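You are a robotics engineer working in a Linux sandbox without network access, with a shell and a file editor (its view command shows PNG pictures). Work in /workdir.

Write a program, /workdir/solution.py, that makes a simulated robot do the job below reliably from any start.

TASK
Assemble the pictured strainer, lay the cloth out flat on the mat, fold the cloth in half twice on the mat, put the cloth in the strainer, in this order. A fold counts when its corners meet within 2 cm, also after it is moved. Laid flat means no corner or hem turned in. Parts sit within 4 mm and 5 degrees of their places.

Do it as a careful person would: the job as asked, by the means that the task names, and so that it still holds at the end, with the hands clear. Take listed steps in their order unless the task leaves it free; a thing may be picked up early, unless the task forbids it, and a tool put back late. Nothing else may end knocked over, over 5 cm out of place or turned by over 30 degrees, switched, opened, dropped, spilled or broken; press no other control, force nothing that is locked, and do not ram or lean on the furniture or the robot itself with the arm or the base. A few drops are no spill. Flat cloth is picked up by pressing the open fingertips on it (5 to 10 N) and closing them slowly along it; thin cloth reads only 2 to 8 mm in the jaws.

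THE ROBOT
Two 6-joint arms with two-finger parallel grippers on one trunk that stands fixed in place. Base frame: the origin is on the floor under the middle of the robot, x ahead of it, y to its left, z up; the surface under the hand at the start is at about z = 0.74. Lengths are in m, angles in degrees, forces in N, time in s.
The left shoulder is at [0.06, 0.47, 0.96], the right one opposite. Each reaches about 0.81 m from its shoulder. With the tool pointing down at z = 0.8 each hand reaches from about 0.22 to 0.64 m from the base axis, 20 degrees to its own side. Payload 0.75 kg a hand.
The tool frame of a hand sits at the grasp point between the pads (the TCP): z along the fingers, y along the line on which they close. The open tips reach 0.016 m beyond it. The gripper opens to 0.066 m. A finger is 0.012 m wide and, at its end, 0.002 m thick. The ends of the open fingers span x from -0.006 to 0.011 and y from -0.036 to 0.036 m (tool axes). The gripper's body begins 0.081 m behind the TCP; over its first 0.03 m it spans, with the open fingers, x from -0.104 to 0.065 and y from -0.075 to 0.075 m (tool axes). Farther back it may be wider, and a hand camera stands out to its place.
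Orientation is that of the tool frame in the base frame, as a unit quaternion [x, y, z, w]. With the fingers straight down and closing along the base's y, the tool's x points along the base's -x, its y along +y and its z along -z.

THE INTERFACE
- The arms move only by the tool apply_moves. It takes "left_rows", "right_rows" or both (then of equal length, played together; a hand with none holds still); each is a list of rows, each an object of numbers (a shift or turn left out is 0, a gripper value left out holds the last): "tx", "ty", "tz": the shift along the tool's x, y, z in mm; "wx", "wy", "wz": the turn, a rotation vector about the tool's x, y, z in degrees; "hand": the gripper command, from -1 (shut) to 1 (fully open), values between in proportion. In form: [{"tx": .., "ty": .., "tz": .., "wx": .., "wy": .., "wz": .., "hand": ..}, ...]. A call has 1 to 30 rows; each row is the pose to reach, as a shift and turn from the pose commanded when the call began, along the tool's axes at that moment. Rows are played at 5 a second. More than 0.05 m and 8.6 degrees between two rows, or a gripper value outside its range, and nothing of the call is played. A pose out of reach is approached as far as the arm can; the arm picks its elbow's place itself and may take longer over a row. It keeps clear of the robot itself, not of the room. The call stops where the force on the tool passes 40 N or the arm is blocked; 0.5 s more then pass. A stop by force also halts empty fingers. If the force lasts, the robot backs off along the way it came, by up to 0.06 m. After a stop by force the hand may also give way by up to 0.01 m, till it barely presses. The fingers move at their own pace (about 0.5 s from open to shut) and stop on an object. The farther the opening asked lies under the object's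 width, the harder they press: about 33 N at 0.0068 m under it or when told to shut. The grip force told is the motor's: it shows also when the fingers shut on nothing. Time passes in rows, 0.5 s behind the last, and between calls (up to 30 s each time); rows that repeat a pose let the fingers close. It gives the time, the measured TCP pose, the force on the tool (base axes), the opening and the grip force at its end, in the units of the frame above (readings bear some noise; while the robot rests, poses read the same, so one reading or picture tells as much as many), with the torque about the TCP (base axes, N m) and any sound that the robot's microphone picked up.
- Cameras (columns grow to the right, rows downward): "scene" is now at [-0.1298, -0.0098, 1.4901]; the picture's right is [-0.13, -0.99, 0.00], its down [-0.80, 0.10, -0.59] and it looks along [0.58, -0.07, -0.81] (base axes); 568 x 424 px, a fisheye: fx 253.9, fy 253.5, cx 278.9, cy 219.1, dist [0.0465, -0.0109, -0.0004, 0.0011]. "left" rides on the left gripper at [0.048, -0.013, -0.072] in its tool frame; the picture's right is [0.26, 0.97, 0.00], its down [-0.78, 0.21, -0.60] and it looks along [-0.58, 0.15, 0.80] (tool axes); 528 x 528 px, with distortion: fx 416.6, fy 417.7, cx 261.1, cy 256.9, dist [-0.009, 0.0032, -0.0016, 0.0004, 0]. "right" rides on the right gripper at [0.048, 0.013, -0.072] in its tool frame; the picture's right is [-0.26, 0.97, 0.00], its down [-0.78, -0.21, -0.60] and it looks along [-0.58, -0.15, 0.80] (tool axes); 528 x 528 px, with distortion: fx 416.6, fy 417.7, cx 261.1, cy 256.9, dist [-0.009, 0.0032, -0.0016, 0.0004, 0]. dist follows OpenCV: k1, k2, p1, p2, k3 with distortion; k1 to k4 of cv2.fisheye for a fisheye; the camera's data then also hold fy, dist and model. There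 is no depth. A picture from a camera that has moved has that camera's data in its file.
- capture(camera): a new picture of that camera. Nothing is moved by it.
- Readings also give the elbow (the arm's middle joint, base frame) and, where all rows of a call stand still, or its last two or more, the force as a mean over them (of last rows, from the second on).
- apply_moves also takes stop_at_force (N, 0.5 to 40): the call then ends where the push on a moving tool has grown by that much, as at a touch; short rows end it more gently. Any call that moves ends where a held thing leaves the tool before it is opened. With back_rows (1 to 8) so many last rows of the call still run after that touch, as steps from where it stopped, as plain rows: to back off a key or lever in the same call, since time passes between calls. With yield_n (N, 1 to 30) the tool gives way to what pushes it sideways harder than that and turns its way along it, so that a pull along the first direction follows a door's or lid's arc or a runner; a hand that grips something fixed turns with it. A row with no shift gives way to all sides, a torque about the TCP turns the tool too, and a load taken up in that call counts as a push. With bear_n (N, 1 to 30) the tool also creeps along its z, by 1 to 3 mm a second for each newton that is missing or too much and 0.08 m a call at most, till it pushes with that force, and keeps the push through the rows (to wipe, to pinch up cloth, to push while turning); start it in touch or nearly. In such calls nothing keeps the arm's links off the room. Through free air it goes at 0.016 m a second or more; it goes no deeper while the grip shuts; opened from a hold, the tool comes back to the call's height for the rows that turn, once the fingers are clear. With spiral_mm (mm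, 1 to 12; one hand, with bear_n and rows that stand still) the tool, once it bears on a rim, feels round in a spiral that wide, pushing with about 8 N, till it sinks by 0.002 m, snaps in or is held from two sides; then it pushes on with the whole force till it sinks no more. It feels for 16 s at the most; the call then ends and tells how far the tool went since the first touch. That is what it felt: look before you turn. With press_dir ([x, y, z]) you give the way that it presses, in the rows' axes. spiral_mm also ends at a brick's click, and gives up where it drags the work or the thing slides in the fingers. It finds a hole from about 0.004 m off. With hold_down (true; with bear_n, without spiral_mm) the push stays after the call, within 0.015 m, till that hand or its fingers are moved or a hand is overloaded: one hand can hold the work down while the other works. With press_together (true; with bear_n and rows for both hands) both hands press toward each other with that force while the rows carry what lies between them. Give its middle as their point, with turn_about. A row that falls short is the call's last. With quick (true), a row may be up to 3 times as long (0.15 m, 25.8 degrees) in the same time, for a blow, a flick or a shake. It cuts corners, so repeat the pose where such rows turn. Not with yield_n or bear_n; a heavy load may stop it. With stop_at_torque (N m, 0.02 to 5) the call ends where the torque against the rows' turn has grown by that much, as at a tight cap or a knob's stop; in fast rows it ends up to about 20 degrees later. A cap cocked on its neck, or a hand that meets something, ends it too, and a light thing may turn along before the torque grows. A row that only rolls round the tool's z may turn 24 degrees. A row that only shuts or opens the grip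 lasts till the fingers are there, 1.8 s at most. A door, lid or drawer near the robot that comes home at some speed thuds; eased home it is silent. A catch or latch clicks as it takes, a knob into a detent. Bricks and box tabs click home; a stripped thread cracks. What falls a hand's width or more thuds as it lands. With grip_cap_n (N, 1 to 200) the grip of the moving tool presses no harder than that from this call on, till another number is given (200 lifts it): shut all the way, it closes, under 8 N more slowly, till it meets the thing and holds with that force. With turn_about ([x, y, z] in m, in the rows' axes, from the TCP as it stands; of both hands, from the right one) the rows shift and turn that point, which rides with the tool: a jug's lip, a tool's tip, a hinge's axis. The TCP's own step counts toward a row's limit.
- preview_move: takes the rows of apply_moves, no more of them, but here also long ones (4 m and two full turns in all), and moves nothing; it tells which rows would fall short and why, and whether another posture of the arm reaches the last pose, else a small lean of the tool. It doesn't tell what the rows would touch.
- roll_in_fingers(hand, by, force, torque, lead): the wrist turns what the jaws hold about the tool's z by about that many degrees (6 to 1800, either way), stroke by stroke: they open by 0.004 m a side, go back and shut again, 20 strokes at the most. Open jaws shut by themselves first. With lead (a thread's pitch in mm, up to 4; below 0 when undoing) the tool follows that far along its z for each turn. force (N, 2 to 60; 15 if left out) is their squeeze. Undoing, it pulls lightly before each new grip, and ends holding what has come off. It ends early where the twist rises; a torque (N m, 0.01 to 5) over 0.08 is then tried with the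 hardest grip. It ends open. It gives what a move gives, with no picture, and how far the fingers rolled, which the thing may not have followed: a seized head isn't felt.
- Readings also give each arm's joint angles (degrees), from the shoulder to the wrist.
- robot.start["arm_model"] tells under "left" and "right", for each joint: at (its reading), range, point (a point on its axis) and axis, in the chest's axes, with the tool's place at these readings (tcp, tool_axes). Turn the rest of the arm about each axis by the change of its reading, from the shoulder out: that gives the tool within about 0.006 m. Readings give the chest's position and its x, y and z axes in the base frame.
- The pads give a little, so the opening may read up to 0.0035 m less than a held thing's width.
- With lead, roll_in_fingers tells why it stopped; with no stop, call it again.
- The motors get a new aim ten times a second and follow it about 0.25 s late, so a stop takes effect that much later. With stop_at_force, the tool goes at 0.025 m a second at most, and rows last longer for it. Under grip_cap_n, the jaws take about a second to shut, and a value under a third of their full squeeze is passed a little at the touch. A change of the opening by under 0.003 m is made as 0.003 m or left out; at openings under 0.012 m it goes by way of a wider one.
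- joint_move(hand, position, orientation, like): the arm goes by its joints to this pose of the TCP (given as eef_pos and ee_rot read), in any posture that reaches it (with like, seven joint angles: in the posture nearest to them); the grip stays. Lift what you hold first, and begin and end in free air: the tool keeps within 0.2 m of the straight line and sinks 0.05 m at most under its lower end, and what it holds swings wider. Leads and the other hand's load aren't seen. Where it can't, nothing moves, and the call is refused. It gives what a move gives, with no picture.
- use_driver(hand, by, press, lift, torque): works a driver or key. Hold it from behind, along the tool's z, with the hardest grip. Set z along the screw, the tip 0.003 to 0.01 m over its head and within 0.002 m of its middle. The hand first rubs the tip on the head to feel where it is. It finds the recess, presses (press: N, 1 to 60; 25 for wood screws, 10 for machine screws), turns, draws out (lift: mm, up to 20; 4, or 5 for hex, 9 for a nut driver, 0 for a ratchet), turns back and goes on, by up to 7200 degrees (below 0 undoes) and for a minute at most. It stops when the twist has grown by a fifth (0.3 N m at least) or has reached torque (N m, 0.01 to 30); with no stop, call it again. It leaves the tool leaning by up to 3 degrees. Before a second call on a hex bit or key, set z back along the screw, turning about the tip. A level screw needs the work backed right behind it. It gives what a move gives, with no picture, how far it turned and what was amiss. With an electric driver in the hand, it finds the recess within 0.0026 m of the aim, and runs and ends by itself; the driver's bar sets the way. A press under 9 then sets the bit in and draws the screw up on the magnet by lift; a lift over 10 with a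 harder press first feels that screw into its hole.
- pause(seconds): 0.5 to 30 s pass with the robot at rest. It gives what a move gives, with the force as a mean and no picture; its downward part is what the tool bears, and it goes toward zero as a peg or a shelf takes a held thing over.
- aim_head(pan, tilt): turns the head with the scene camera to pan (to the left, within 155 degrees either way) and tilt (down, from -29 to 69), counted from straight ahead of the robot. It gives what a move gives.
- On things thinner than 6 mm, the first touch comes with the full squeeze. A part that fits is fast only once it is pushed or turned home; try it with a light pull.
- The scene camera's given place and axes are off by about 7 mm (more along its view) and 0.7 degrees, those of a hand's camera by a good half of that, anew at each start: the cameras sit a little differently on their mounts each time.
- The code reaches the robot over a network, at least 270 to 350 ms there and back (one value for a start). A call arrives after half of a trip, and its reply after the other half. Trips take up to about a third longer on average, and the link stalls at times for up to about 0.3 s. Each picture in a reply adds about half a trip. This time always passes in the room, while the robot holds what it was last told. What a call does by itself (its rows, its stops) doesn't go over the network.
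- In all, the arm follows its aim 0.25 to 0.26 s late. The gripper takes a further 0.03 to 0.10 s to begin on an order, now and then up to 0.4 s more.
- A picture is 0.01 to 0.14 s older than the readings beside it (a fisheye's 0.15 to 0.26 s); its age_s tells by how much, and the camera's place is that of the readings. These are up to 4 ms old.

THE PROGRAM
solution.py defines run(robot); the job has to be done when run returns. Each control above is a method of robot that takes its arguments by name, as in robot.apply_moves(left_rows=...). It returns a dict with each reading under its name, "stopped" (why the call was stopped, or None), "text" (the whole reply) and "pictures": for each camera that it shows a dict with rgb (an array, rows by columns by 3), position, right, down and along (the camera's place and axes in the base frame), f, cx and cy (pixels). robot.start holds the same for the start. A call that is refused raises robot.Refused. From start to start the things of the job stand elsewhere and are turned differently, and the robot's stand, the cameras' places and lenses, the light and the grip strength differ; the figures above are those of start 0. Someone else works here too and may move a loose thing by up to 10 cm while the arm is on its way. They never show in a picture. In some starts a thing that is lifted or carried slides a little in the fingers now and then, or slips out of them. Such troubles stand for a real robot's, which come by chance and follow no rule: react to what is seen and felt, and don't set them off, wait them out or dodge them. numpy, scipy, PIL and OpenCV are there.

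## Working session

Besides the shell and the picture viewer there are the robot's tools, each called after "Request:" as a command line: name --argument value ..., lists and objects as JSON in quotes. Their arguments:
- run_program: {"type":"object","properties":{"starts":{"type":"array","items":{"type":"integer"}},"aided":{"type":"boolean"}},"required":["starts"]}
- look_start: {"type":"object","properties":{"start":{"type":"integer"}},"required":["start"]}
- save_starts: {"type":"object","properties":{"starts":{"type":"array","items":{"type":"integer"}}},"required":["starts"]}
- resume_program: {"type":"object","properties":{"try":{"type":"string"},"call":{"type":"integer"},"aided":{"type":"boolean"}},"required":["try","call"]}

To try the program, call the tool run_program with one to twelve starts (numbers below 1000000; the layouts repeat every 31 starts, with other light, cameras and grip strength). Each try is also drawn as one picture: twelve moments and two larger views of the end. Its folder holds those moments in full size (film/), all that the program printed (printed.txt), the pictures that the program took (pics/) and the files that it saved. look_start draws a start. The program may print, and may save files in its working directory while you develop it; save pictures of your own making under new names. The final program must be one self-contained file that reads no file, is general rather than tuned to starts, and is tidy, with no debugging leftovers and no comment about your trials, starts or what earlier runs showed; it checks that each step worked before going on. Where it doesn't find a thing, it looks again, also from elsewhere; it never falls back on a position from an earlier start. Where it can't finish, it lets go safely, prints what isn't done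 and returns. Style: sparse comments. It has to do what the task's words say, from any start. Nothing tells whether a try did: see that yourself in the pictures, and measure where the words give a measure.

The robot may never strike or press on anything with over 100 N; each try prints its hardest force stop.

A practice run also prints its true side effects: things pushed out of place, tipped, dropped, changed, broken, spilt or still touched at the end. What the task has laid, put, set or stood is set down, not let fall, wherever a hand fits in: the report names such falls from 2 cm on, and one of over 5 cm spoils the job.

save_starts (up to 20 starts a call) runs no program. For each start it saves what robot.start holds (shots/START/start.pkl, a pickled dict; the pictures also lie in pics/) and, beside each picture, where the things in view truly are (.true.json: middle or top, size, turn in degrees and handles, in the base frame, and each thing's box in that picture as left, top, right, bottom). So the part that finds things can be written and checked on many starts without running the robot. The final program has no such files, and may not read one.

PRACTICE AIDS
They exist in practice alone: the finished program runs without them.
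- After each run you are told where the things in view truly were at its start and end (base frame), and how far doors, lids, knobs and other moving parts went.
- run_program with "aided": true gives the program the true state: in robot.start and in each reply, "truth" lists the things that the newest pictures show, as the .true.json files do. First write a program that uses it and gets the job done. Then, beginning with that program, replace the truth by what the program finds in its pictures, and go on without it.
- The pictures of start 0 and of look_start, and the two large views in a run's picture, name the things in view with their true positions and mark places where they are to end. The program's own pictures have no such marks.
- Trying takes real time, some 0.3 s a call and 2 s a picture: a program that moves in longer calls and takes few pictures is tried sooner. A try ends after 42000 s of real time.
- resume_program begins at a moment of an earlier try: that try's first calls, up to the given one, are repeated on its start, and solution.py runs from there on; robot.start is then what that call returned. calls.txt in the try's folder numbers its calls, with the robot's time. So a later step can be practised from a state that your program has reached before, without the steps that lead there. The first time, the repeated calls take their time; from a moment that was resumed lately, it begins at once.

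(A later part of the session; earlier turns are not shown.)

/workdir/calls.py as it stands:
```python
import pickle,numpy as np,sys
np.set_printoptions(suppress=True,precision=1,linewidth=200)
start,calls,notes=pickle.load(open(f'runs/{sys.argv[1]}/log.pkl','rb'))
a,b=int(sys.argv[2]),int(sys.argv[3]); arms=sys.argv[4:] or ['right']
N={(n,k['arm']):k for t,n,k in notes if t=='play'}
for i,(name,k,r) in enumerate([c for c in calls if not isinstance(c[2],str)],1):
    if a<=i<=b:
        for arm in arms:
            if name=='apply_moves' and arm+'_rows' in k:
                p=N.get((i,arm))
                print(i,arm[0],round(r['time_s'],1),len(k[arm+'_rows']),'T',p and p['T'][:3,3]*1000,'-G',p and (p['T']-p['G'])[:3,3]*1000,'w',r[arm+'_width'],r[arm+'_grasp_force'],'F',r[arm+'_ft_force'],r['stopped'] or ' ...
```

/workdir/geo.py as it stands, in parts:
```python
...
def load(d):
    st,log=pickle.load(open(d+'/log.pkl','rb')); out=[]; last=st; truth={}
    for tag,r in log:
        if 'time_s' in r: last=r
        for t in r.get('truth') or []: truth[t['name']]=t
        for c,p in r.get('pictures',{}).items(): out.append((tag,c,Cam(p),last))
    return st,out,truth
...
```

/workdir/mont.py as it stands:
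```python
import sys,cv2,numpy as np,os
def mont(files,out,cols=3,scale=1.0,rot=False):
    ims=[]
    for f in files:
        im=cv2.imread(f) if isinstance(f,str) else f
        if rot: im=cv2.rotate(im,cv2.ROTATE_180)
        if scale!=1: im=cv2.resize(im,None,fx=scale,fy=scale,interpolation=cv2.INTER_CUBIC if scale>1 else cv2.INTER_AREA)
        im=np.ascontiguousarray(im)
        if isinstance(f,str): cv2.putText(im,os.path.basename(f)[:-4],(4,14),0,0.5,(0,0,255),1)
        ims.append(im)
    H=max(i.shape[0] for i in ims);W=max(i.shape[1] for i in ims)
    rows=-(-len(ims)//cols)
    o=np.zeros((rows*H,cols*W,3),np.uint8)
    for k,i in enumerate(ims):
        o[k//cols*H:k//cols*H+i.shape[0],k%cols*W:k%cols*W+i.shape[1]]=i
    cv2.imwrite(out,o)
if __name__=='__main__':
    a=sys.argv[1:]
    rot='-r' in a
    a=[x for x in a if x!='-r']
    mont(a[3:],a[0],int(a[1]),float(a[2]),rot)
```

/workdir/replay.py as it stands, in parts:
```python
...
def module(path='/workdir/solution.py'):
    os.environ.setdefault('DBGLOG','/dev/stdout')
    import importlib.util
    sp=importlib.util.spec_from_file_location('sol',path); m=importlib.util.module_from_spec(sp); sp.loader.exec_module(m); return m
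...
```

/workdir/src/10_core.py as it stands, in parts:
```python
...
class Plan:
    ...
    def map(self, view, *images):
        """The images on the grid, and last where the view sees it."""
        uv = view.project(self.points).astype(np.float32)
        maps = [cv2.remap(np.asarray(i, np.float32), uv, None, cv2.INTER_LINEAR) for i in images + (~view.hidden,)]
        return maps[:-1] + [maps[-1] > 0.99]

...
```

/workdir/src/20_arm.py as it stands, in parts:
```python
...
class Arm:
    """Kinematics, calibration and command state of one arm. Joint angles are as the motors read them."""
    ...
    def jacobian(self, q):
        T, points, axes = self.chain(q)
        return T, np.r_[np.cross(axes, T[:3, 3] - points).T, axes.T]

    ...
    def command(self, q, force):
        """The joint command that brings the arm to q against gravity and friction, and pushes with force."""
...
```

View /workdir/v/a.png

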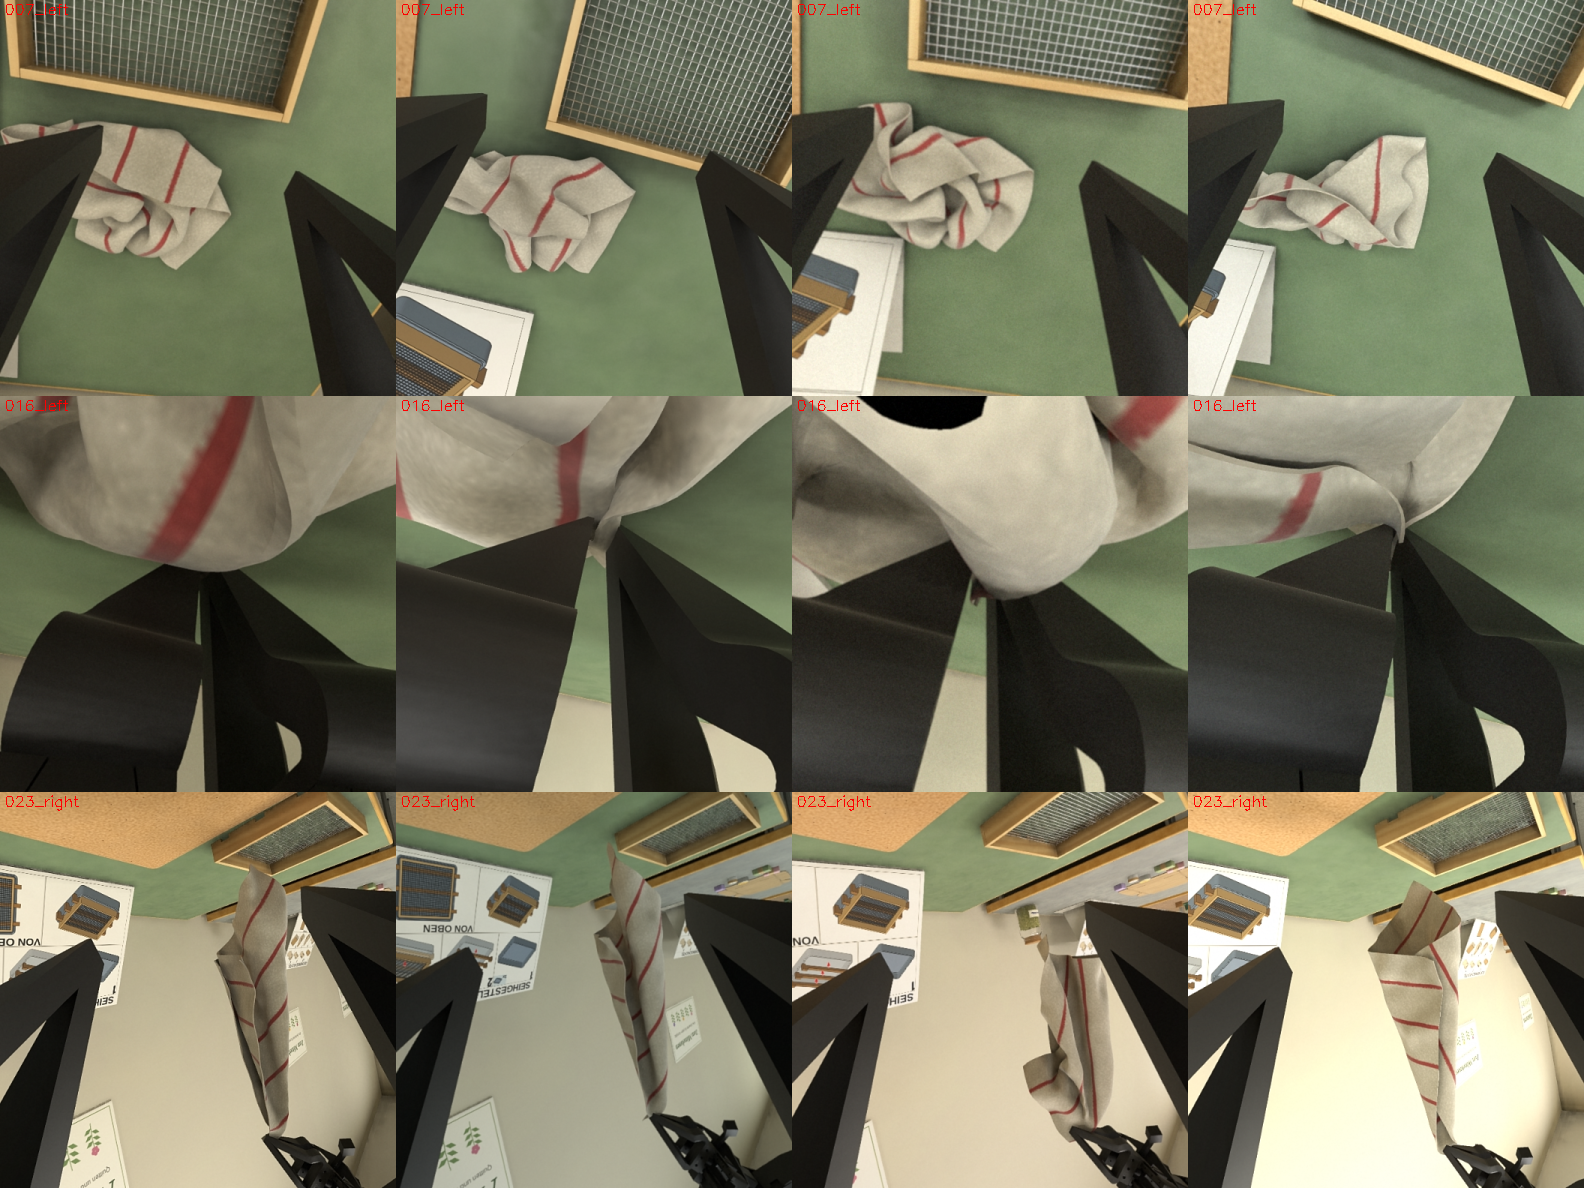

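```bash
cd /workdir && cat > an7.py <<'E'
import pickle,numpy as np,replay
m=replay.module()
np.set_printoptions(suppress=True,precision=3,linewidth=200)
for st in (0,2,3,5,10):
  start,calls,notes=pickle.load(open(f'runs/008_start{st}/log.pkl','rb'))
  calls=[c for c in calls if not isinstance(c[2],str)]
  for name in ('right','left'):
    arm=m.Arm(name,start); D=[];TQ=[];G=[]
    for t,n,k in notes:
        if t=='play' and k['arm']==name and not calls[n-1][2]['stopped']:
            r=calls[n-1][2]; T,J=arm.jacobian(k['q'])
            w=np.r_[r[name+'_ft_force'],r[name+'_moment']]
            TQ.append(J.T@w); D.append(k['aim']-k['q'])
            arm.way=np.zeros(6); G.append(arm.command(k['q'],np.zeros(3))-k['q'])
    D,TQ,G=map(np.array,(D,TQ,G)); out=[]
    for j in range(6):
        A=np.c_[D[:,j],G[:,j],np.ones(len(D))]; c=np.linalg.lstsq(A,-TQ[:,j],rcond=None)[0]
        out.append(f'K{c[0]:6.0f} g{-c[1]/c[0]:5.2f} c{c[2]:5.2f} res{np.std(A@c+TQ[:,j]):.2f}/{np.std(TQ[:,j]):.2f}')
    print(st,name[0],len(D),' | '.join(out))
E
python3 an7.py; grep -n "bear\|crept" -i runs/004_start1/printed.txt | cut -c1-900 | head
```

```text
0 r 71 K    31 g-0.00 c 0.01 res0.26/0.30 | K    68 g-0.14 c 1.27 res1.15/1.48 | K    82 g 0.25 c 0.60 res0.45/0.86 | K    -0 g49.20 c 0.01 res0.10/0.10 | K    16 g-2.37 c-0.30 res0.60/0.61 | K     3 g-0.00 c-0.01 res0.03/0.03
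0 l 24 K     9 g-0.00 c 0.06 res0.34/0.34 | K   -18 g 1.03 c-0.03 res0.39/0.47 | K    61 g 5.99 c-3.25 res0.78/1.08 | K     3 g 2.28 c 0.01 res0.10/0.10 | K   -41 g-1.77 c-0.10 res0.85/0.89 | K     3 g-0.00 c-0.00 res0.03/0.04
2 r 102 K    26 g-0.00 c-0.00 res0.28/0.30 | K    50 g 0.02 c 0.79 res1.08/1.25 | K    70 g 0.69 c 0.08 res0.69/0.97 | K     3 g-4.05 c-0.01 res0.11/0.11 | K     7 g-1.94 c-0.17 res0.65/0.65 | K     5 g-0.00 c-0.00 res0.04/0.05
2 l 51 K    17 g-0.00 c-0.03 res0.25/0.26 | K     3 g 0.44 c-0.05 res0.81/0.81 | K    54 g 2.11 c-0.36 res0.71/1.01 | K     3 g-0.93 c-0.00 res0.10/0.10 | K   -49 g-1.84 c-0.05 res0.77/0.84 | K     2 g-0.00 c 0.00 res0.02/0.03
3 r 98 K    14 g-0.00 c-0.00 res0.24/0.25 | K    21 g 0.17 c 0.18 res0.87/0.91 | K    46 g 0.76 c-0.07 res0.72/0.96 | K     2 g-8.91 c-0.01 res0.10/0.10 | K   -28 g 9.86 c-0.22 res0.59/0.65 | K     2 g-0.00 c 0.00 res0.03/0.03
3 l 48 K     1 g-0.00 c 0.00 res0.32/0.32 | K    -1 g 9.74 c 0.01 res0.56/0.56 | K    55 g 2.41 c-0.58 res0.74/0.96 | K     8 g 0.74 c 0.01 res0.10/0.10 | K   -16 g 0.47 c 0.08 res0.76/0.77 | K     1 g-0.00 c 0.00 res0.02/0.03
5 r 94 K    15 g-0.00 c 0.01 res0.21/0.23 | K    36 g 0.09 c 0.49 res0.91/1.02 | K    52 g 0.29 c 0.21 res0.70/0.89 | K    -3 g 9.18 c-0.02 res0.10/0.10 | K    13 g-4.58 c-0.10 res0.60/0.61 | K     4 g-0.00 c-0.01 res0.03/0.04
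5 l 46 K     2 g-0.00 c-0.09 res0.27/0.27 | K    -7 g 3.80 c 0.22 res0.59/0.61 | K    41 g 0.40 c 0.21 res0.85/1.07 | K    -2 g 9.64 c-0.01 res0.09/0.09 | K   -17 g 3.31 c-0.03 res0.85/0.86 | K     2 g-0.00 c 0.00 res0.03/0.03
10 r 130 K     8 g-0.00 c-0.01 res0.18/0.18 | K    37 g 0.37 c 0.40 res0.83/0.94 | K    65 g 0.37 c 0.09 res0.49/0.76 | K    -1 g25.83 c-0.01 res0.09/0.09 | K    -2 g-19.65 c-0.09 res0.49/0.49 | K     3 g-0.00 c 0.00 res0.04/0.04
10 l 44 K    13 g-0.00 c 0.02 res0.35/0.35 | K   -20 g 0.01 c-0.44 res0.38/0.51 | K    53 g19.97 c-10.38 res0.69/1.15 | K    -2 g 9.14 c-0.05 res0.12/0.12 | K   -67 g-3.32 c 0.13 res0.81/0.98 | K     5 g-0.00 c-0.01 res0.03/0.05
```

```bash
cd /workdir && cut -c1-700 runs/004_start1/printed.txt | head -40; python3 - <<'E'
import pickle
d=pickle.load(open('/workdir/runs/004_start1/log.pkl','rb'))
print(type(d), len(d))
E
```

```text
STOP mv stopped in row 5 (left hand): the force on the tool changed by as much as was asked; the commanded pose now lies on the row's line, as far along as the tool got
left t=14.7 p=[0.6626, 0.4568, 0.7567] F=[1.1, -0.3, 2.8] w=0.0659 g=0.1 q=[1.4, 50.3, 0.0, 73.9, -0.6, 30.4, 1.6]
time_s: 19.1
left_eef_pos: [0.668, 0.4619, 0.7564]
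left_ee_rot: [-0.004, 0.974, 0.003, 0.225]
left_ft_force: [-5.7, 0.6, 7.0]
left_mean force: [-5.47, 0.43, 4.97]
left_moment: [-0.03, 0.15, -0.04]
left_width: 0.0019
left_grasp_force: 32.4
left_joint angles: [1.1, 51.1, 0.0, 72.5, -1.8, 30.5, 2.8]
left_elbow: [0.3309, 0.465, 1.1021]
right_eef_pos: [0.2999, -0.3515, 0.9945]
right_ee_rot: [0.0, 1.0, -0.004, -0.009]
right_ft_force: [1.4, 0.6, 0.0]
right_mean force: [0.72, 0.53, 0.49]
right_moment: [0.0, 0.02, 0.02]
right_width: 0.0659
right_grasp_force: 0.1
right_joint angles: [26.3, -14.9, 0.0, 118.6, 0.0, 77.4, 26.2]
right_elbow: [0.042, -0.4788, 1.2649]
left joints allow a turn about the tool's z of: [180.0, -170.0]
chest position: [-0.0002, -0.0, 0.96]
chest axes: [[1.0, 0.0, 0.0003], [0.0, 1.0, 0.0001], [-0.0003, -0.0001, 1.0]]
head pan, tilt: [0.0, 44.9]
left t=21.8 p=[0.6104, 0.4283, 0.9333] F=[2.8, 0.5, -1.1] w=0.0019 g=32.4 q=[5.3, 25.4, 0.0, 82.3, -3.6, 47.6, 7.3]
left t=25.0 p=[0.4109, 0.1527, 1.2261] F=[-2.7, 2.3, -3.2] w=0.0019 g=33.2 q=[41.3, -1.6, 0.0, 70.9, 2.1, 65.8, -3.9]
[{'name': 'cloth', 'centre': [0.393, 0.164, 1.035], 'corners': [[0.324, 0.193, 0.91], [0.34, 0.137, 0.878], [0.443, 0.125, 0.98], [0.432, 0.197, 0.958]], 'top_z': 1.226, 'own_corners': [[0.419, 0.142, 1.217], [0.398, 0.105, 0.977], [0.345, 0.158, 0.862], [0.443, 0.125, 0.98]], 'lies_open': 0.12}]
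[{'name': 'cloth', 'centre': [0.397, 0.161, 1.035], 'corners': [[0.34, 0.19, 0.906], [0.379, 0.105, 0.979], [0.44, 0.145, 0.969], [0.434, 0.193, 0.955]], 'top_z': 1.227, 'own_corners': [[0.419, 0.142, 1.218], [0.379, 0.105, 0.979], [0.364, 0.154, 0.86], [0.415, 0.116, 0.98]], 'lies_open': 0.1}]
<class 'tuple'> 2
```

```bash
cd /workdir && python3 calls.py 008_start3 40 75; grep -v calib runs/008_start3/dbg.txt | cut -c1-170 | head -40
```

```text
40 r 83.2 1 T [ 341.  -560.4  982.8] -G [ 1.  -0.4  2.8] w 0.066 0.2 F [2.8, -0.5, 0.8] 
43 r 87.2 6 T [ 380.9 -352.5 1067. ] -G [-0.4 -2.6 -3.6] w 0.066 0.1 F [-2.6, -1.1, -1.2] 
45 r 91.0 12 T [ 584.1 -346.4 1095.9] -G [-1.3 -1.6 -1.2] w 0.066 0.0 F [-5.5, -1.5, -1.6] 
47 r 97.4 25 T [ 571.1 -382.9 1075.9] -G [ 0.4 -1.1  1.3] w 0.066 0.1 F [-3.7, -1.6, -1.0] 
50 r 108.1 24 T [ 572.6 -363.4  855.7] -G [0.4 0.7 3.1] w 0.066 0.0 F [0.6, 0.3, 0.0] 
52 r 110.1 2 T [ 563.9 -364.   803.5] -G [-0.2 -0.7  5.4] w 0.03 0.1 F [0.4, 0.7, 0.3] 
53 r 111.2 1 T [ 563.3 -363.4  798.1] -G [-0.9 -0.1  0. ] w 0.03 0.0 F [-3.2, 0.2, 0.9] 
54 r 112.7 3 T [ 558.9 -362.9  765.2] -G [-0.4  0.4  1.8] w 0.03 0.1 F [1.2, 0.4, 0.1] 
55 r 113.8 1 T [ 558.9 -363.   761.6] -G [-0.4  0.4 -1.8] w 0.03 0.0 F [-4.6, -0.5, -0.3] 
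56 r 114.9 1 T [ 559.6 -363.6  761.6] -G [ 0.3 -0.2 -1.9] w 0.03 0.1 F [3.1, 0.5, -1.2] 
57 r 116.1 1 T [ 559.9 -363.6  761.8] -G [ 0.6 -0.3 -1.6] w 0.0151 32.7 F [3.2, 1.8, 0.2] 
58 r 117.6 3 T [ 559.1 -364.   830.4] -G [-0.1 -0.7 -5. ] w 0.0151 33.0 F [0.1, 0.0, -2.4] 
59 r 120.0 8 T [ 332.6 -375.8  830.1] -G [3.  0.2 0.1] w 0.0151 33.2 F [2.4, 0.1, -0.5] 
64 r 127.0 2 T [ 328.7 -374.8  813.1] -G [-0.1 -0.9 -1.5] w 0.0151 32.7 F [-2.2, -0.1, -0.4] 
65 r 128.1 1 T [ 329.2 -373.9  814.5] -G [ 0.4 -0.1 -0.2] w 0.0151 32.7 F [-0.4, 0.1, -2.1] 
66 r 129.4 2 T [ 329.7 -373.1  807.6] -G [0.9 0.7 1. ] w 0.0151 32.7 F [1.5, 0.1, 0.8] 
67 r 130.4 1 T [ 328.1 -374.1  805.8] -G [-0.7 -0.3 -0.8] w 0.0151 32.7 F [1.0, 0.2, 0.4] 
68 r 131.6 1 T [ 327.6 -374.4  806. ] -G [-1.2 -0.6 -0.7] w 0.0151 33.0 F [-2.2, -1.1, -0.4] 
69 r 132.7 1 T [ 329.9 -372.9  808. ] -G [1.1 0.9 1.3] w 0.0151 33.3 F [0.1, -0.3, -1.3] 
70 r 133.8 1 T [ 329.6 -373.7  807.3] -G [0.8 0.1 0.6] w 0.0151 32.9 F [-0.9, 0.1, 0.4] 
71 r 135.4 4 T [ 329.3 -374.1  796. ] -G [ 0.6 -0.2  0.3] w 0.015 32.7 F [1.3, 0.0, 2.6] 
72 r 136.5 1 T [ 328.3 -374.4  794.9] -G [-0.4 -0.5 -0.8] w 0.03 0.0 F [-0.2, 0.1, 0.4] 
73 r 137.9 3 T [ 333.3 -374.7  837.1] -G [ 0.9 -1.   1.6] w 0.03 0.1 F [-0.5, -0.3, -2.2] 
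74 r 139.4 3 T [ 332.3 -374.7  906.6] -G [-0.1 -0.9  1.1] w 0.066 0.1 F [-0.1, -0.2, -2.2] 
[39 78s p17] errors [-0.1541  0.0717 -0.0543  0.3193  0.3395 -0.0482  0.0729  0.1593 -0.8113 -0.1182 -0.7096  0.1795  0.3155  0.8885  1.3474  0.763  -1.4121 -0.0971  0.06
 -0.6739  0.1697 -0.3539  0.6522 -0.3429 -0.1723  0.7433  0.4302 -0.1315 -0.6074 -0.6905 -0.0354  0.1159 -0.0609 -0.3735 -0.111   0.2497  0.2581 -0.054   0.249  -0.0764] 
[44 87s p19] dish 0.887099 1.0 [ 0.4046 -0.3761  0.74  ] -0.2931 [{'name': 'stoneware dish', 'centre': [0.398, -0.375, 0.765], 'size': [0.24, 0.24, 0.05], 'yaw': -90.0, '
[48 97s p21] rail 0.9986882 0.9519 [ 0.6991 -0.3706  0.74  ] -1.7005
[48 97s p21] rail 0.9973514 0.6333 [ 0.5587 -0.3642  0.74  ] 0.4846
[48 97s p21] rail 0.992685 0.9228 [ 0.6076 -0.3829  0.74  ] -0.1069
[48 97s p21] true rails [([0.552, -0.363, 0.757], -89.0), ([0.601, -0.381, 0.757], -90.0), ([0.692, -0.368, 0.757], -91.0)]
[51 108s p22] rail again 0.9444 [-0.4  0.8 -0.   0.   0.   0. ]
[51 108s p22] grasp [ 0.5593 -0.3634  0.7634] [-0.1392 -0.0013 -0.9903] 0.0301
[56 115s p22] at grasp [ 0.3 -0.2 -1.9 -0.2  0.2  0.1] 0.03 0.0301
[57 116s p22] gripped 0.0151 32.7 [ 0.6 -0.3 -1.6 -0.1  0.1  0. ]
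[63 125s p24] side dish 2 0.5789 [ 0.   0.8  0.   0.  -0.  -0. ]
[63 125s p24] held 0.8679 [ 2.8 -1.4  0.5  0.  -5.3 -0. ]
[65 128s p24] stop 0.019 [ 0.4 -0.1 18.8 -0.1  0.1  0.2]
[70 134s p24] stop 0.011 [ 0.8  0.1 11.6  0.2 -0.1 -0.1]
[71 135s p24] eased [ 0.6 -0.2  0.3  0.   0.  -0.2]
[78 143s p26] side dish 2 0.7416 [ 0.1  0.5  0.  -0.  -0.   0.1]
[78 143s p26] inspect 1.0 [ 1.1  0.1 -0.5  0.1 -2.8 -0.1] 0.0016
[81 149s p27] rail again 1.0 [-0.3  0.4 -0.   0.   0.   0.1]
[81 149s p27] grasp [ 0.6073 -0.3825  0.7635] [ 0.  0. -1.] 0.028
[86 155s p27] at grasp [0.4 0.4 1.2 0.  0.1 0.2] 0.0281 0.028
[87 157s p27] gripped 0.0149 32.7 [-0.   0.7  0.5  0.1  0.2  0.2]
[93 165s p29] side dish 2 0.6186 [ 1.  -1.   0.  -0.  -0.  -0.1]
[93 165s p29] held 0.8868 [ 3.1 -0.9 -0.4 -0.  -2.8 -0.2]
[96 169s p29] stop 0.019 [ 0.8  0.  19.1  0.1 -0.3 -0. ]
[97 170s p29] stop 0.011 [-0.4  0.3 11.1  0.  -0.1 -0. ]
[98 172s p29] eased [-0.4  0.2  6.9  0.  -0.2 -0.1]
[99 175s p29] eased [-0.3 -0.5 -0.  -0.  -0.3 -0.1]
[106 182s p31] side dish 2 0.7624 [-0.5  1.  -0.  -0.  -0.  -0. ]
[106 182s p31] inspect 0.8986 [ 0.2 -0.4 -0.3 -0.1 -2.8  0.1] 0.0019
[109 187s p32] rail again 0.9818 [-0.3  0.8 -0.   0.  -0.   0. ]
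[109 187s p32] grasp [ 0.6967 -0.3705  0.7632] [ 0.277   0.0966 -0.956 ] 0.0318
[114 194s p32] at grasp [ 0.8 -0.1  0.5 -0.1 -0.2 -0. ] 0.032 0.0318
[115 195s p32] gripped 0.0151 33.0 [ 1.2 -0.3 -0.  -0.3  0.1 -0. ]
[121 204s p34] side dish 2 0.5223 [-0.5  0.4 -0.   0.   0.  -0.1]
[121 204s p34] held 0.9708 [ 3.2 -0.   1.4  0.1 -6.  -0.2]
[125 210s p34] stop 0.019 [ 0.8 -0.2 19.1 -0.1 -0.1  0.1]
[130 215s p34] stop 0.011 [-0.3 -0.3 10.9  0.   0.1  0.1]
[131 217s p34] eased [ 0.6 -0.7  3.4 -0.1 -0.1  0. ]
[132 219s p34] eased [ 0.9 -0.3  0.3 -0.1 -0.1 -0.3]
```

```bash
cd /workdir && for s in 1 10 11; do echo "== $s"; grep -v "calib\|errors\|^ \|stop 0\|side dish\|at grasp\|true rails\|rail again" runs/008_start$s/dbg.txt | cut -c1-150 | head -64; done
```

```text
== 1
[40 77s p17] dish 0.8883605 1.0 [ 0.4008 -0.2247  0.74  ] -0.0757 [{'name': 'stoneware dish', 'centre': [0.398, -0.225, 0.765], 'size': [0.24, 0.24, 0
[44 87s p19] rail 0.9997338 0.9677 [ 0.6353 -0.2499  0.74  ] 8.5051
[44 87s p19] rail 0.9996195 0.9573 [ 0.561  -0.2516  0.74  ] -6.6572
[44 87s p19] rail 0.99136794 0.9931 [ 0.7185 -0.3153  0.74  ] 2.9369
[47 97s p20] grasp [ 0.5612 -0.251   0.7635] [ 0.  0. -1.] 0.028
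[54 106s p20] gripped 0.0148 32.6 [-1.3 -0.5 -0.9 -0.1  0.4 -0.1]
[60 115s p22] held 0.9624 [ 1.4 -0.5 -4.2  0.4 -2.3 -0.4]
[71 129s p22] eased [ 0.   0.7  1.   0.1  0.  -0.3]
[78 136s p24] inspect 0.9701 [ 0.4  1.4 -0.   0.3 -2.7  0.2] 0.0023
[81 142s p25] grasp [ 0.6341 -0.2495  0.7634] [ 0.1377  0.0203 -0.9903] 0.0301
[88 151s p25] gripped 0.0152 32.9 [-0.2  0.7 -0.2 -0.   0.3 -0.1]
[94 160s p27] held 0.9758 [ 1.1 -0.5  0.8 -0.1 -1.1 -0.2]
[100 168s p27] eased [ 0.1 -0.9  0.4 -0.  -0.1  0.1]
[107 176s p29] inspect 0.9825 [ 0.6 -0.2 -0.6  0.1 -2.8  0.1] 0.0016
[110 182s p30] grasp [ 0.7147 -0.3157  0.7626] [ 0.4689  0.0231 -0.8829] 0.0336
[115 189s p30] gripped 0.0152 33.1 [ 0.5 -0.6  0.3 -0.  -0.1 -0. ]
[121 198s p32] held 0.9592 [ 1.3  0.1  0.2 -0.2 -2.8 -0.4]
[126 206s p32] eased [ 0.1  0.1  2.9  0.1 -0.3 -0.2]
[127 208s p32] eased [ 0.5  0.2 -0.4  0.1 -0.1 -0.3]
[134 216s p34] inspect 1.0 [ 1.1  0.2 -0.7  0.2 -2.7 -0.1] 0.0017
[137 222s p35] sieve 0.8852881 1.0 [0.3847 0.3966 0.74  ] 5.4432 [{'name': 'strainer', 'centre': [0.381, 0.395, 0.758], 'size': [0.216, 0.216, 0.036],
[139 226s p36] notches 1 [np.float32(0.753808), np.float32(-0.018472672)]
[142 231s p37] sieve again 1.0 [-0.3 -0.2 -0.  -0.   0.  -0.1]
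[145 236s p37] gripped 0.0067 33.2 [-1.   0.8 -1.3 -0.1  0.2 -0.1]
[146 241s p37] carried True 0.0067 [-3.4 -0.5 -2.3  0.5  0.2 -0.5]
[154 255s p39] sieve 0.667824 1.0 [0.3877 0.0499 0.744 ] -0.437 [{'name': 'strainer', 'centre': [0.385, 0.049, 0.762], 'size': [0.216, 0.216, 0.036], 
[156 258s p40] sieve again 1.0 [ 0.4  0.   0.  -0.   0.   0.1]
[164 268s p40] gripped 0.0063 33.1 [ 0.2  1.5 -2.2  0.3 -0.2  0.2]
[165 270s p40] STOPPED stopped in row 4 (right hand): the held thing left the tool; the commanded pose is now the measured one
[173 284s p42] inspect 0.0486 [-5.2  2.4 -2.6  0.5 -0.  -0.2] 0.0071
[177 293s p43] sieve 0.23358713 0.2982 [0.3575 0.3847 0.74  ] -0.0546 [{'name': 'strainer', 'centre': [0.384, 0.047, 0.762], 'size': [0.216, 0.216, 0.
[179 296s p44] sieve 0.6193043 1.0 [0.3871 0.0487 0.744 ] -0.5796 [{'name': 'strainer', 'centre': [0.384, 0.047, 0.762], 'size': [0.216, 0.216, 0.036]
[181 298s p45] sieve 0.81455326 1.0 [0.3869 0.0481 0.744 ] -0.6018 [{'name': 'strainer', 'centre': [0.384, 0.047, 0.762], 'size': [0.216, 0.216, 0.036
[183 303s p46] notches 1 [np.float32(-0.22183442), np.float32(-0.0316844)]
[186 310s p47] sieve again 1.0 [-0.3  0.6 -0.   0.   0.  -0.1]
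[191 317s p47] gripped 0.0063 33.5 [-0.5 -0.4 -0.7  0.  -0.1  0.2]
[192 323s p47] carried True 0.0067 [-2.8 -1.4 -2.3  0.3  0.4 -0.4]
[200 340s p49] sieve 0.69905037 1.0 [0.3891 0.0491 0.744 ] 0.0131 [{'name': 'strainer', 'centre': [0.386, 0.048, 0.762], 'size': [0.216, 0.216, 0.036]
[202 342s p50] sieve again 1.0 [-0.4 -0.4 -0.   0.  -0.   0. ]
[208 351s p50] gripped 0.0063 32.5 [-1.2  0.9 -0.7  0.1  0.1  0.2]
[214 363s p52] held 0.8521 [-1.1  0.3 -2.7  0.1  1.3 -0.2]
[224 376s p52] eased [-0.5 -0.3  5.4 -0.2  0.2 -0.2]
[225 378s p52] eased [ 1.1  1.5  5.3  0.2 -0.2 -0.4]
[226 382s p52] eased [ 1.9  2.4  4.7  0.4 -0.3 -0.4]
[232 388s p54] held 0.8252 [-0.3 -0.4  0.5 -0.1 -0.  -0.1]
[237 395s p54] eased [ 0.2  0.6  4.3  0.2 -0.  -0.1]
[238 398s p54] eased [ 0.5  0.9  4.1  0.  -0.1 -0.1]
[239 402s p54] eased [ 1.3  1.9  3.5  0.5 -0.4 -0.2]
[245 408s p56] held 0.8671 [ 0.2 -0.1  1.1  0.7 -0.1  0.2]
[252 417s p56] eased [-0.6 -0.8  5.3 -0.1  0.1  0.2]
[253 420s p56] eased [ 0.9  1.1  5.3  0.3 -0.5 -0.4]
[254 424s p56] eased [ 1.2  1.6  4.5  0.2 -0.3 -0.3]
[260 430s p58] held 0.8551 [-0.2  0.1  0.9  0.   0.1 -0.2]
[269 442s p58] eased [ 0.5  0.8  8.8  0.5 -0.3 -0.3]
[270 444s p58] eased [ 0.7  1.2  8.6  0.5 -0.6 -0.3]
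[271 448s p58] eased [ 1.1  1.9  8.6  0.6 -0.7 -0.2]
[277 454s p60] held 0.8913 [ 0.6  0.2  0.7  2.4 -0.   0.1]
[288 468s p60] eased [ 0.   0.7  9.2  0.4 -0.4 -0.1]
[289 470s p60] eased [ 0.6  1.7  9.3  0.7 -0.6 -0.1]
[290 474s p60] eased [ 1.6  2.6  9.4  0.7 -0.4 -0.3]
[299 486s p62] inspect 0.9481 [ 2.   0.7 11.5  2.6 -0.1 -0.1] 0.0166
[302 491s p63] sieve again 1.0 [-0.3  0.4  0.   0.  -0.  -0. ]
[308 499s p63] gripped 0.0063 33.6 [ 0.1  0.9 -0.4 -0.  -0.4  0.3]
[314 506s p65] held 0.8345 [ 0.3 -1.3 -1.9 -0.1  0.9 -0.1]
== 10
[44 86s p19] dish 0.8242666 1.0 [ 0.3975 -0.377   0.74  ] 0.0603 [{'name': 'stoneware dish', 'centre': [0.398, -0.375, 0.765], 'size': [0.24, 0.24, 0.
[48 96s p21] rail 0.99950755 0.9694 [ 0.6263 -0.405   0.74  ] 9.2447
[48 96s p21] rail 0.9972604 1.0 [ 0.7177 -0.4137  0.74  ] -2.9499
[48 96s p21] rail 0.9749121 0.9388 [ 0.5523 -0.3803  0.74  ] 1.1697
[51 107s p22] grasp [ 0.553  -0.3794  0.7634] [-0.1391 -0.003  -0.9903] 0.0301
[55 113s p22] gripped 0.015 25.4 [ 0.6 -0.  -0.2 -0.  -0.   0.1]
[56 115s p22] STOPPED stopped in row 3 (right hand): the held thing left the tool; the commanded pose is now the measured one
[64 126s p24] inspect 0.0 [0. 0. 0. 0. 0. 0.] 0.0
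[70 138s p26] dish 0.83101505 1.0 [ 0.3976 -0.3769  0.74  ] 0.0323 [{'name': 'stoneware dish', 'centre': [0.398, -0.375, 0.765], 'size': [0.24, 0.24, 
[74 148s p28] rail 0.99957484 0.9804 [ 0.6263 -0.405   0.74  ] 9.2899
[74 148s p28] rail 0.9970606 0.9887 [ 0.7177 -0.4138  0.74  ] -2.9184
[74 148s p28] rail 0.98745644 0.9263 [ 0.5425 -0.3824  0.74  ] -0.7777
[77 159s p29] grasp [ 0.5479 -0.3815  0.7632] [-0.2754  0.0107 -0.9613] 0.0318
[83 167s p29] gripped 0.015 25.0 [-0.4 -0.5 -1.3  0.   0.1 -0.2]
[89 177s p31] held 0.8571 [ 1.4 -1.8  0.6 -0.1 -4.8  0.8]
[100 190s p31] eased [-1.  -0.8  3.3 -0.2  0.3  0.2]
[101 192s p31] eased [-0.6 -0.4  0.  -0.1  0.2 -0.2]
[108 200s p33] inspect 0.9167 [-1.5 -0.7  2.8 -0.9  9.7 -0.5] 0.0067
[111 204s p34] grasp [ 0.3221 -0.3771  0.8011] [ 0.  0. -1.] 0.028
[114 209s p34] gripped 0.015 24.6 [-1.1  0.2 -0.9 -0.1  0.4 -0. ]
[120 216s p36] held 0.8364 [ 0.3  0.2  2.1 -1.2 -0.5 -0.2]
[124 223s p36] eased [ 0.1 -0.7  0.5  0.1  0.3 -0.2]
[131 231s p38] inspect 0.9559 [-1.  -1.6  2.6  1.1 10.   0.1] 0.0083
[134 235s p39] grasp [ 0.3226 -0.3782  0.8009] [ 0.  0. -1.] 0.028
[138 241s p39] gripped 0.015 25.2 [-0.8  0.3 -1.2  0.1  0.2 -0. ]
[144 249s p41] held 0.8421 [ 0.5 -0.9  0.9  0.9 -0.8  0.8]
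[147 253s p41] eased [-0.2  0.8  3.1  0.1 -0.1  0.3]
[148 256s p41] eased [-0.7 -0.  -0.6 -0.1  0.2  0.1]
[155 264s p43] inspect 0.9054 [-1.3  0.2  2.8 -0.9 10.  -0.3] 0.007
[158 268s p44] grasp [ 0.3224 -0.3763  0.801 ] [ 0.  0. -1.] 0.028
[162 274s p44] gripped 0.015 24.6 [-0.6 -1.2 -0.9 -0.1 -0.1 -0.2]
[168 281s p46] held 0.8909 [ 0.6 -0.3  1.9 -0.6 -1.  -0.1]
[175 291s p46] eased [0.  0.2 2.8 0.2 0.1 0. ]
[176 293s p46] eased [-0.5 -0.1 -0.9 -0.  -0.1  0. ]
[183 300s p48] inspect 1.0 [-1.5 -0.9  2.9  1.2  9.8  0.3] 0.008
[186 305s p49] grasp [ 0.3223 -0.3778  0.8011] [ 0.  0. -1.] 0.028
[189 310s p49] gripped 0.015 25.0 [-1.  -0.4 -1.1 -0.1  0.5 -0.1]
[195 318s p51] held 0.8571 [ 0.5 -0.9  1.2  0.4 -1.   0.5]
[202 326s p51] eased [-0.4 -1.4  3.4 -0.3  0.2 -0. ]
[203 329s p51] eased [-0.1 -1.1 -0.9 -0.1  0.1  0.2]
[210 337s p53] inspect 0.9896 [ 1.4 -0.8 -1.   0.2 -2.8  0.2] 0.0028
[213 343s p54] grasp [ 0.6255 -0.4041  0.7635] [ 0.  0. -1.] 0.028
[220 352s p54] gripped 0.015 24.8 [ 0.1 -0.2  0.3 -0.1  0.2  0.2]
[222 355s p54] STOPPED stopped in row 1 (right hand): the held thing left the tool; the commanded pose is now the measured one
[229 364s p56] inspect 0.0 [-2.   0.  -0.8  0.2 -0.7 -0.7] 0.0043
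[235 375s p58] dish 0.7289168 0.32 [ 0.4516 -0.3771  0.74  ] 0.3657 [{'name': 'stoneware dish', 'centre': [0.398, -0.375, 0.765], 'size': [0.24, 0.24,
[240 382s p60] dish 0.73403776 0.3529 [ 0.4516 -0.3766  0.74  ] 0.3437 [{'name': 'stoneware dish', 'centre': [0.398, -0.375, 0.765], 'size': [0.24, 0.
[241 385s p60] FAILED the dish was not found Traceback (most recent call last):
<run_path>.Failed: the dish was not found

[242 385s p61] cpu 11.7987
== 11
[44 87s p19] dish 0.8728261 1.0 [ 0.395 -0.273  0.74 ] 0.0983 [{'name': 'stoneware dish', 'centre': [0.398, -0.275, 0.765], 'size': [0.24, 0.24, 0.05]
[48 97s p21] rail 1.0 0.61 [ 0.5994 -0.2586  0.74  ] -4.8423
[48 97s p21] rail 0.9991569 0.9439 [ 0.6705 -0.3115  0.74  ] -3.2803
[48 97s p21] rail 0.9905926 0.9505 [ 0.5463 -0.3517  0.74  ] -1.9456
[51 107s p22] grasp [ 0.5472 -0.3519  0.7633] [-0.2078  0.0067 -0.9781] 0.031
[58 116s p22] gripped 0.015 33.0 [-0.2  0.5 -0.2  0.1  0.1 -0.3]
[64 124s p24] held 0.9677 [ 0.7  0.5  1.8 -0.1  0.   0.5]
[72 134s p24] eased [-0.5 -1.   4.4 -0.1 -0.1  0.1]
[73 137s p24] eased [ 0.4 -0.5  0.4 -0.1 -0.2  0. ]
[80 145s p26] inspect 0.9851 [ 1.  -0.8 -0.8  0.  -1.8 -0.1] 0.0018
[83 150s p27] grasp [ 0.5988 -0.2587  0.7635] [ 0.  0. -1.] 0.028
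[90 159s p27] gripped 0.015 33.2 [ 0.8  0.4 -0.6 -0.1 -0.2  0.2]
[96 168s p29] held 0.9843 [ 1.3 -1.  -1.  -0.  -1.8 -0.1]
[105 179s p29] eased [-0.3 -0.5  3.6 -0.1 -0.  -0. ]
[106 181s p29] eased [-0.  -0.4  3.6 -0.  -0.2  0.1]
[107 185s p29] eased [ 0.3 -0.8 -0.3 -0.   0.1 -0.1]
[114 192s p31] inspect 1.0 [ 1.  -0.6 -0.6  0.  -2.2  0.4] 0.0022
[117 198s p32] grasp [ 0.6679 -0.311   0.7633] [ 0.2076 -0.0121 -0.9781] 0.031
[122 204s p32] gripped 0.015 33.1 [ 0.1  0.6 -0.3 -0.  -0.2  0.1]
[128 213s p34] held 0.9273 [ 2.  -1.  -0.6  0.4 -3.1  0.4]
[137 224s p34] eased [ 0.5  0.1  0.2 -0.1 -0.   0.1]
[144 231s p36] inspect 1.0 [ 0.4  0.7 -0.2  0.2 -2.7  0. ] 0.0016
[147 238s p37] sieve 0.9591077 1.0 [0.3761 0.3879 0.74  ] 4.7613 [{'name': 'strainer', 'centre': [0.38, 0.384, 0.758], 'size': [0.216, 0.216, 0.036], 
[149 242s p38] notches 1 [np.float32(0.7464105), np.float32(-0.025930405)]
[152 247s p39] sieve again 1.0 [ 0.7  0.9  0.   0.  -0.  -0.1]
[156 253s p39] gripped 0.0065 33.0 [-0.6  0.7  0.1  0.1  0.1 -0. ]
[157 259s p39] STOPPED stopped in row 23 (left hand): the held thing left the tool; the commanded pose is now the measured one
[157 259s p39] carried False 0.0 [0. 0. 0. 0. 0. 0.]
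[165 270s p41] sieve 0.31006375 0.2807 [0.3488 0.338  0.74  ] 0.1898 [{'name': 'strainer', 'centre': [0.387, 0.044, 0.762], 'size': [0.216, 0.216, 0.0
[167 273s p42] sieve 0.6207081 1.0 [0.3834 0.0466 0.744 ] 0.3784 [{'name': 'strainer', 'centre': [0.387, 0.044, 0.762], 'size': [0.216, 0.216, 0.036],
[169 275s p43] sieve 0.7856787 1.0 [0.3832 0.0464 0.744 ] 0.3922 [{'name': 'strainer', 'centre': [0.387, 0.044, 0.762], 'size': [0.216, 0.216, 0.036],
[171 279s p44] notches 1 [np.float32(-0.030673504), np.float32(-0.02833271)]
[173 282s p45] notches 2 [np.float32(-0.026910067), np.float32(-0.02833271)]
[175 285s p46] notches 3 [np.float32(-0.026910067), np.float32(-0.020046711)]
[178 291s p47] sieve again 1.0 [ 0.2  0.2 -0.   0.   0.   0. ]
[182 297s p47] gripped 0.0065 33.1 [-0.1  0.6 -0.7  0.1  0.2  0.2]
[183 302s p47] carried True 0.0065 [-3.6  0.8 -0.7  0.3  0.1 -0.1]
[191 318s p49] sieve 0.6391782 1.0 [0.3833 0.0027 0.744 ] 0.5042 [{'name': 'strainer', 'centre': [0.387, 0.0, 0.762], 'size': [0.216, 0.216, 0.036], '
[193 321s p50] sieve again 0.9565 [-0.1 -0.1 -0.   0.  -0.  -0.1]
[200 330s p50] gripped 0.0065 32.4 [-0.3  0.8 -0.3 -0.1  0.1 -0. ]
[206 341s p52] held 0.7469 [ -0.4   0.7 -10.6  -0.    1.5   0.6]
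[212 349s p52] eased [-0.3  0.1  4.4  0.2 -0.  -0.3]
[213 352s p52] eased [ 0.4  0.5  5.   0.3 -0.2 -0. ]
[214 356s p52] eased [ 1.   1.4  4.6  0.4 -0.3 -0.4]
[220 361s p54] held 0.7371 [-0.6 -1.6  1.6 -0.3 -0.5 -0.1]
[228 372s p54] eased [ 0.   0.5  5.8  0.2 -0.1 -0.1]
[229 374s p54] eased [ 0.5  0.9  5.4  0.5 -0.3 -0.2]
[230 378s p54] eased [ 2.2  1.5  5.3  0.4 -0.4 -0.9]
[236 384s p56] held 0.7733 [ 0.5  0.2  0.  -0.3  0.1 -0.2]
[241 391s p56] eased [ 0.1  1.7  4.5  0.1 -0.2 -0.1]
[242 394s p56] eased [ 0.2  1.7  4.5  0.1 -0.4 -0.1]
[243 398s p56] eased [ 0.4  1.8  4.4  0.4 -0.5 -0.1]
[249 403s p58] held 0.764 [ 0.1  0.3  0.3  0.8 -0.1  0.3]
[260 417s p58] eased [-0.3 -0.4  5.2 -0.   0.1  0.7]
[261 419s p58] eased [ 0.   0.2  4.9  0.2 -0.2  0.2]
[262 423s p58] eased [ 1.3  1.5  4.6  0.4 -0.4  0. ]
[268 429s p60] held 0.72 [ 0.1 -0.2  0.  -0.1  0.  -0.1]
[276 439s p60] eased [-1.5 -0.1  4.7  0.   0.1  0.3]
[277 442s p60] eased [-1.1  0.4  4.6  0.1 -0.1  0.3]
[278 446s p60] eased [ 0.7  1.6  4.1  0.4 -0.2 -0.2]
[287 456s p62] inspect 0.9851 [-2.   1.7  7.  -0.1  0.   0. ] 0.0076
[290 460s p63] sieve again 1.0 [-0.4  0.7  0.   0.  -0.   0.1]
[295 467s p63] gripped 0.0065 33.3 [-0.2  0.2 -0.2  0.1  0.1 -0.3]
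[301 474s p65] held 0.6548 [ 0.1 -0.1 -2.5  0.2  0.9  0.2]
```

```bash
cd /workdir && python3 mont.py v/a.png 3 1 -r runs/008_start1/pics/{139,183}_left.png runs/008_start11/pics/{171,173,175}_left.png runs/008_start10/pics/234_right.png 2>&1 || ls runs/008_start10/pics | tail -12
```

```text
[ WARN:0@0.008] global loadsave.cpp:275 findDecoder imread_('runs/008_start1/pics/139_left.png'): can't open/read file: check file path/integrity
Traceback (most recent call last):
  File "/workdir/mont.py", line 21, in <module>
    mont(a[3:],a[0],int(a[1]),float(a[2]),rot)
    ~~~~^^^^^^^^^^^^^^^^^^^^^^^^^^^^^^^^^^^^^^
  File "/workdir/mont.py", line 9, in mont
    if isinstance(f,str): cv2.putText(im,os.path.basename(f)[:-4],(4,14),0,0.5,(0,0,255),1)
                          ~~~~~~~~~~~^^^^^^^^^^^^^^^^^^^^^^^^^^^^^^^^^^^^^^^^^^^^^^^^^^^^^^
cv2.error: OpenCV(4.12.0) :-1: error: (-5:Bad argument) in function 'putText'
> Overload resolution failed:
>  - img data type = object is not supported
>  - Expected Ptr<cv::UMat> for argument 'img'

265_left.json
265_left.png
269_scene.json
269_scene.png
271_right.json
271_right.png
274_scene.json
274_scene.png
276_right.json
276_right.png
278_scene.json
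278_scene.png
```

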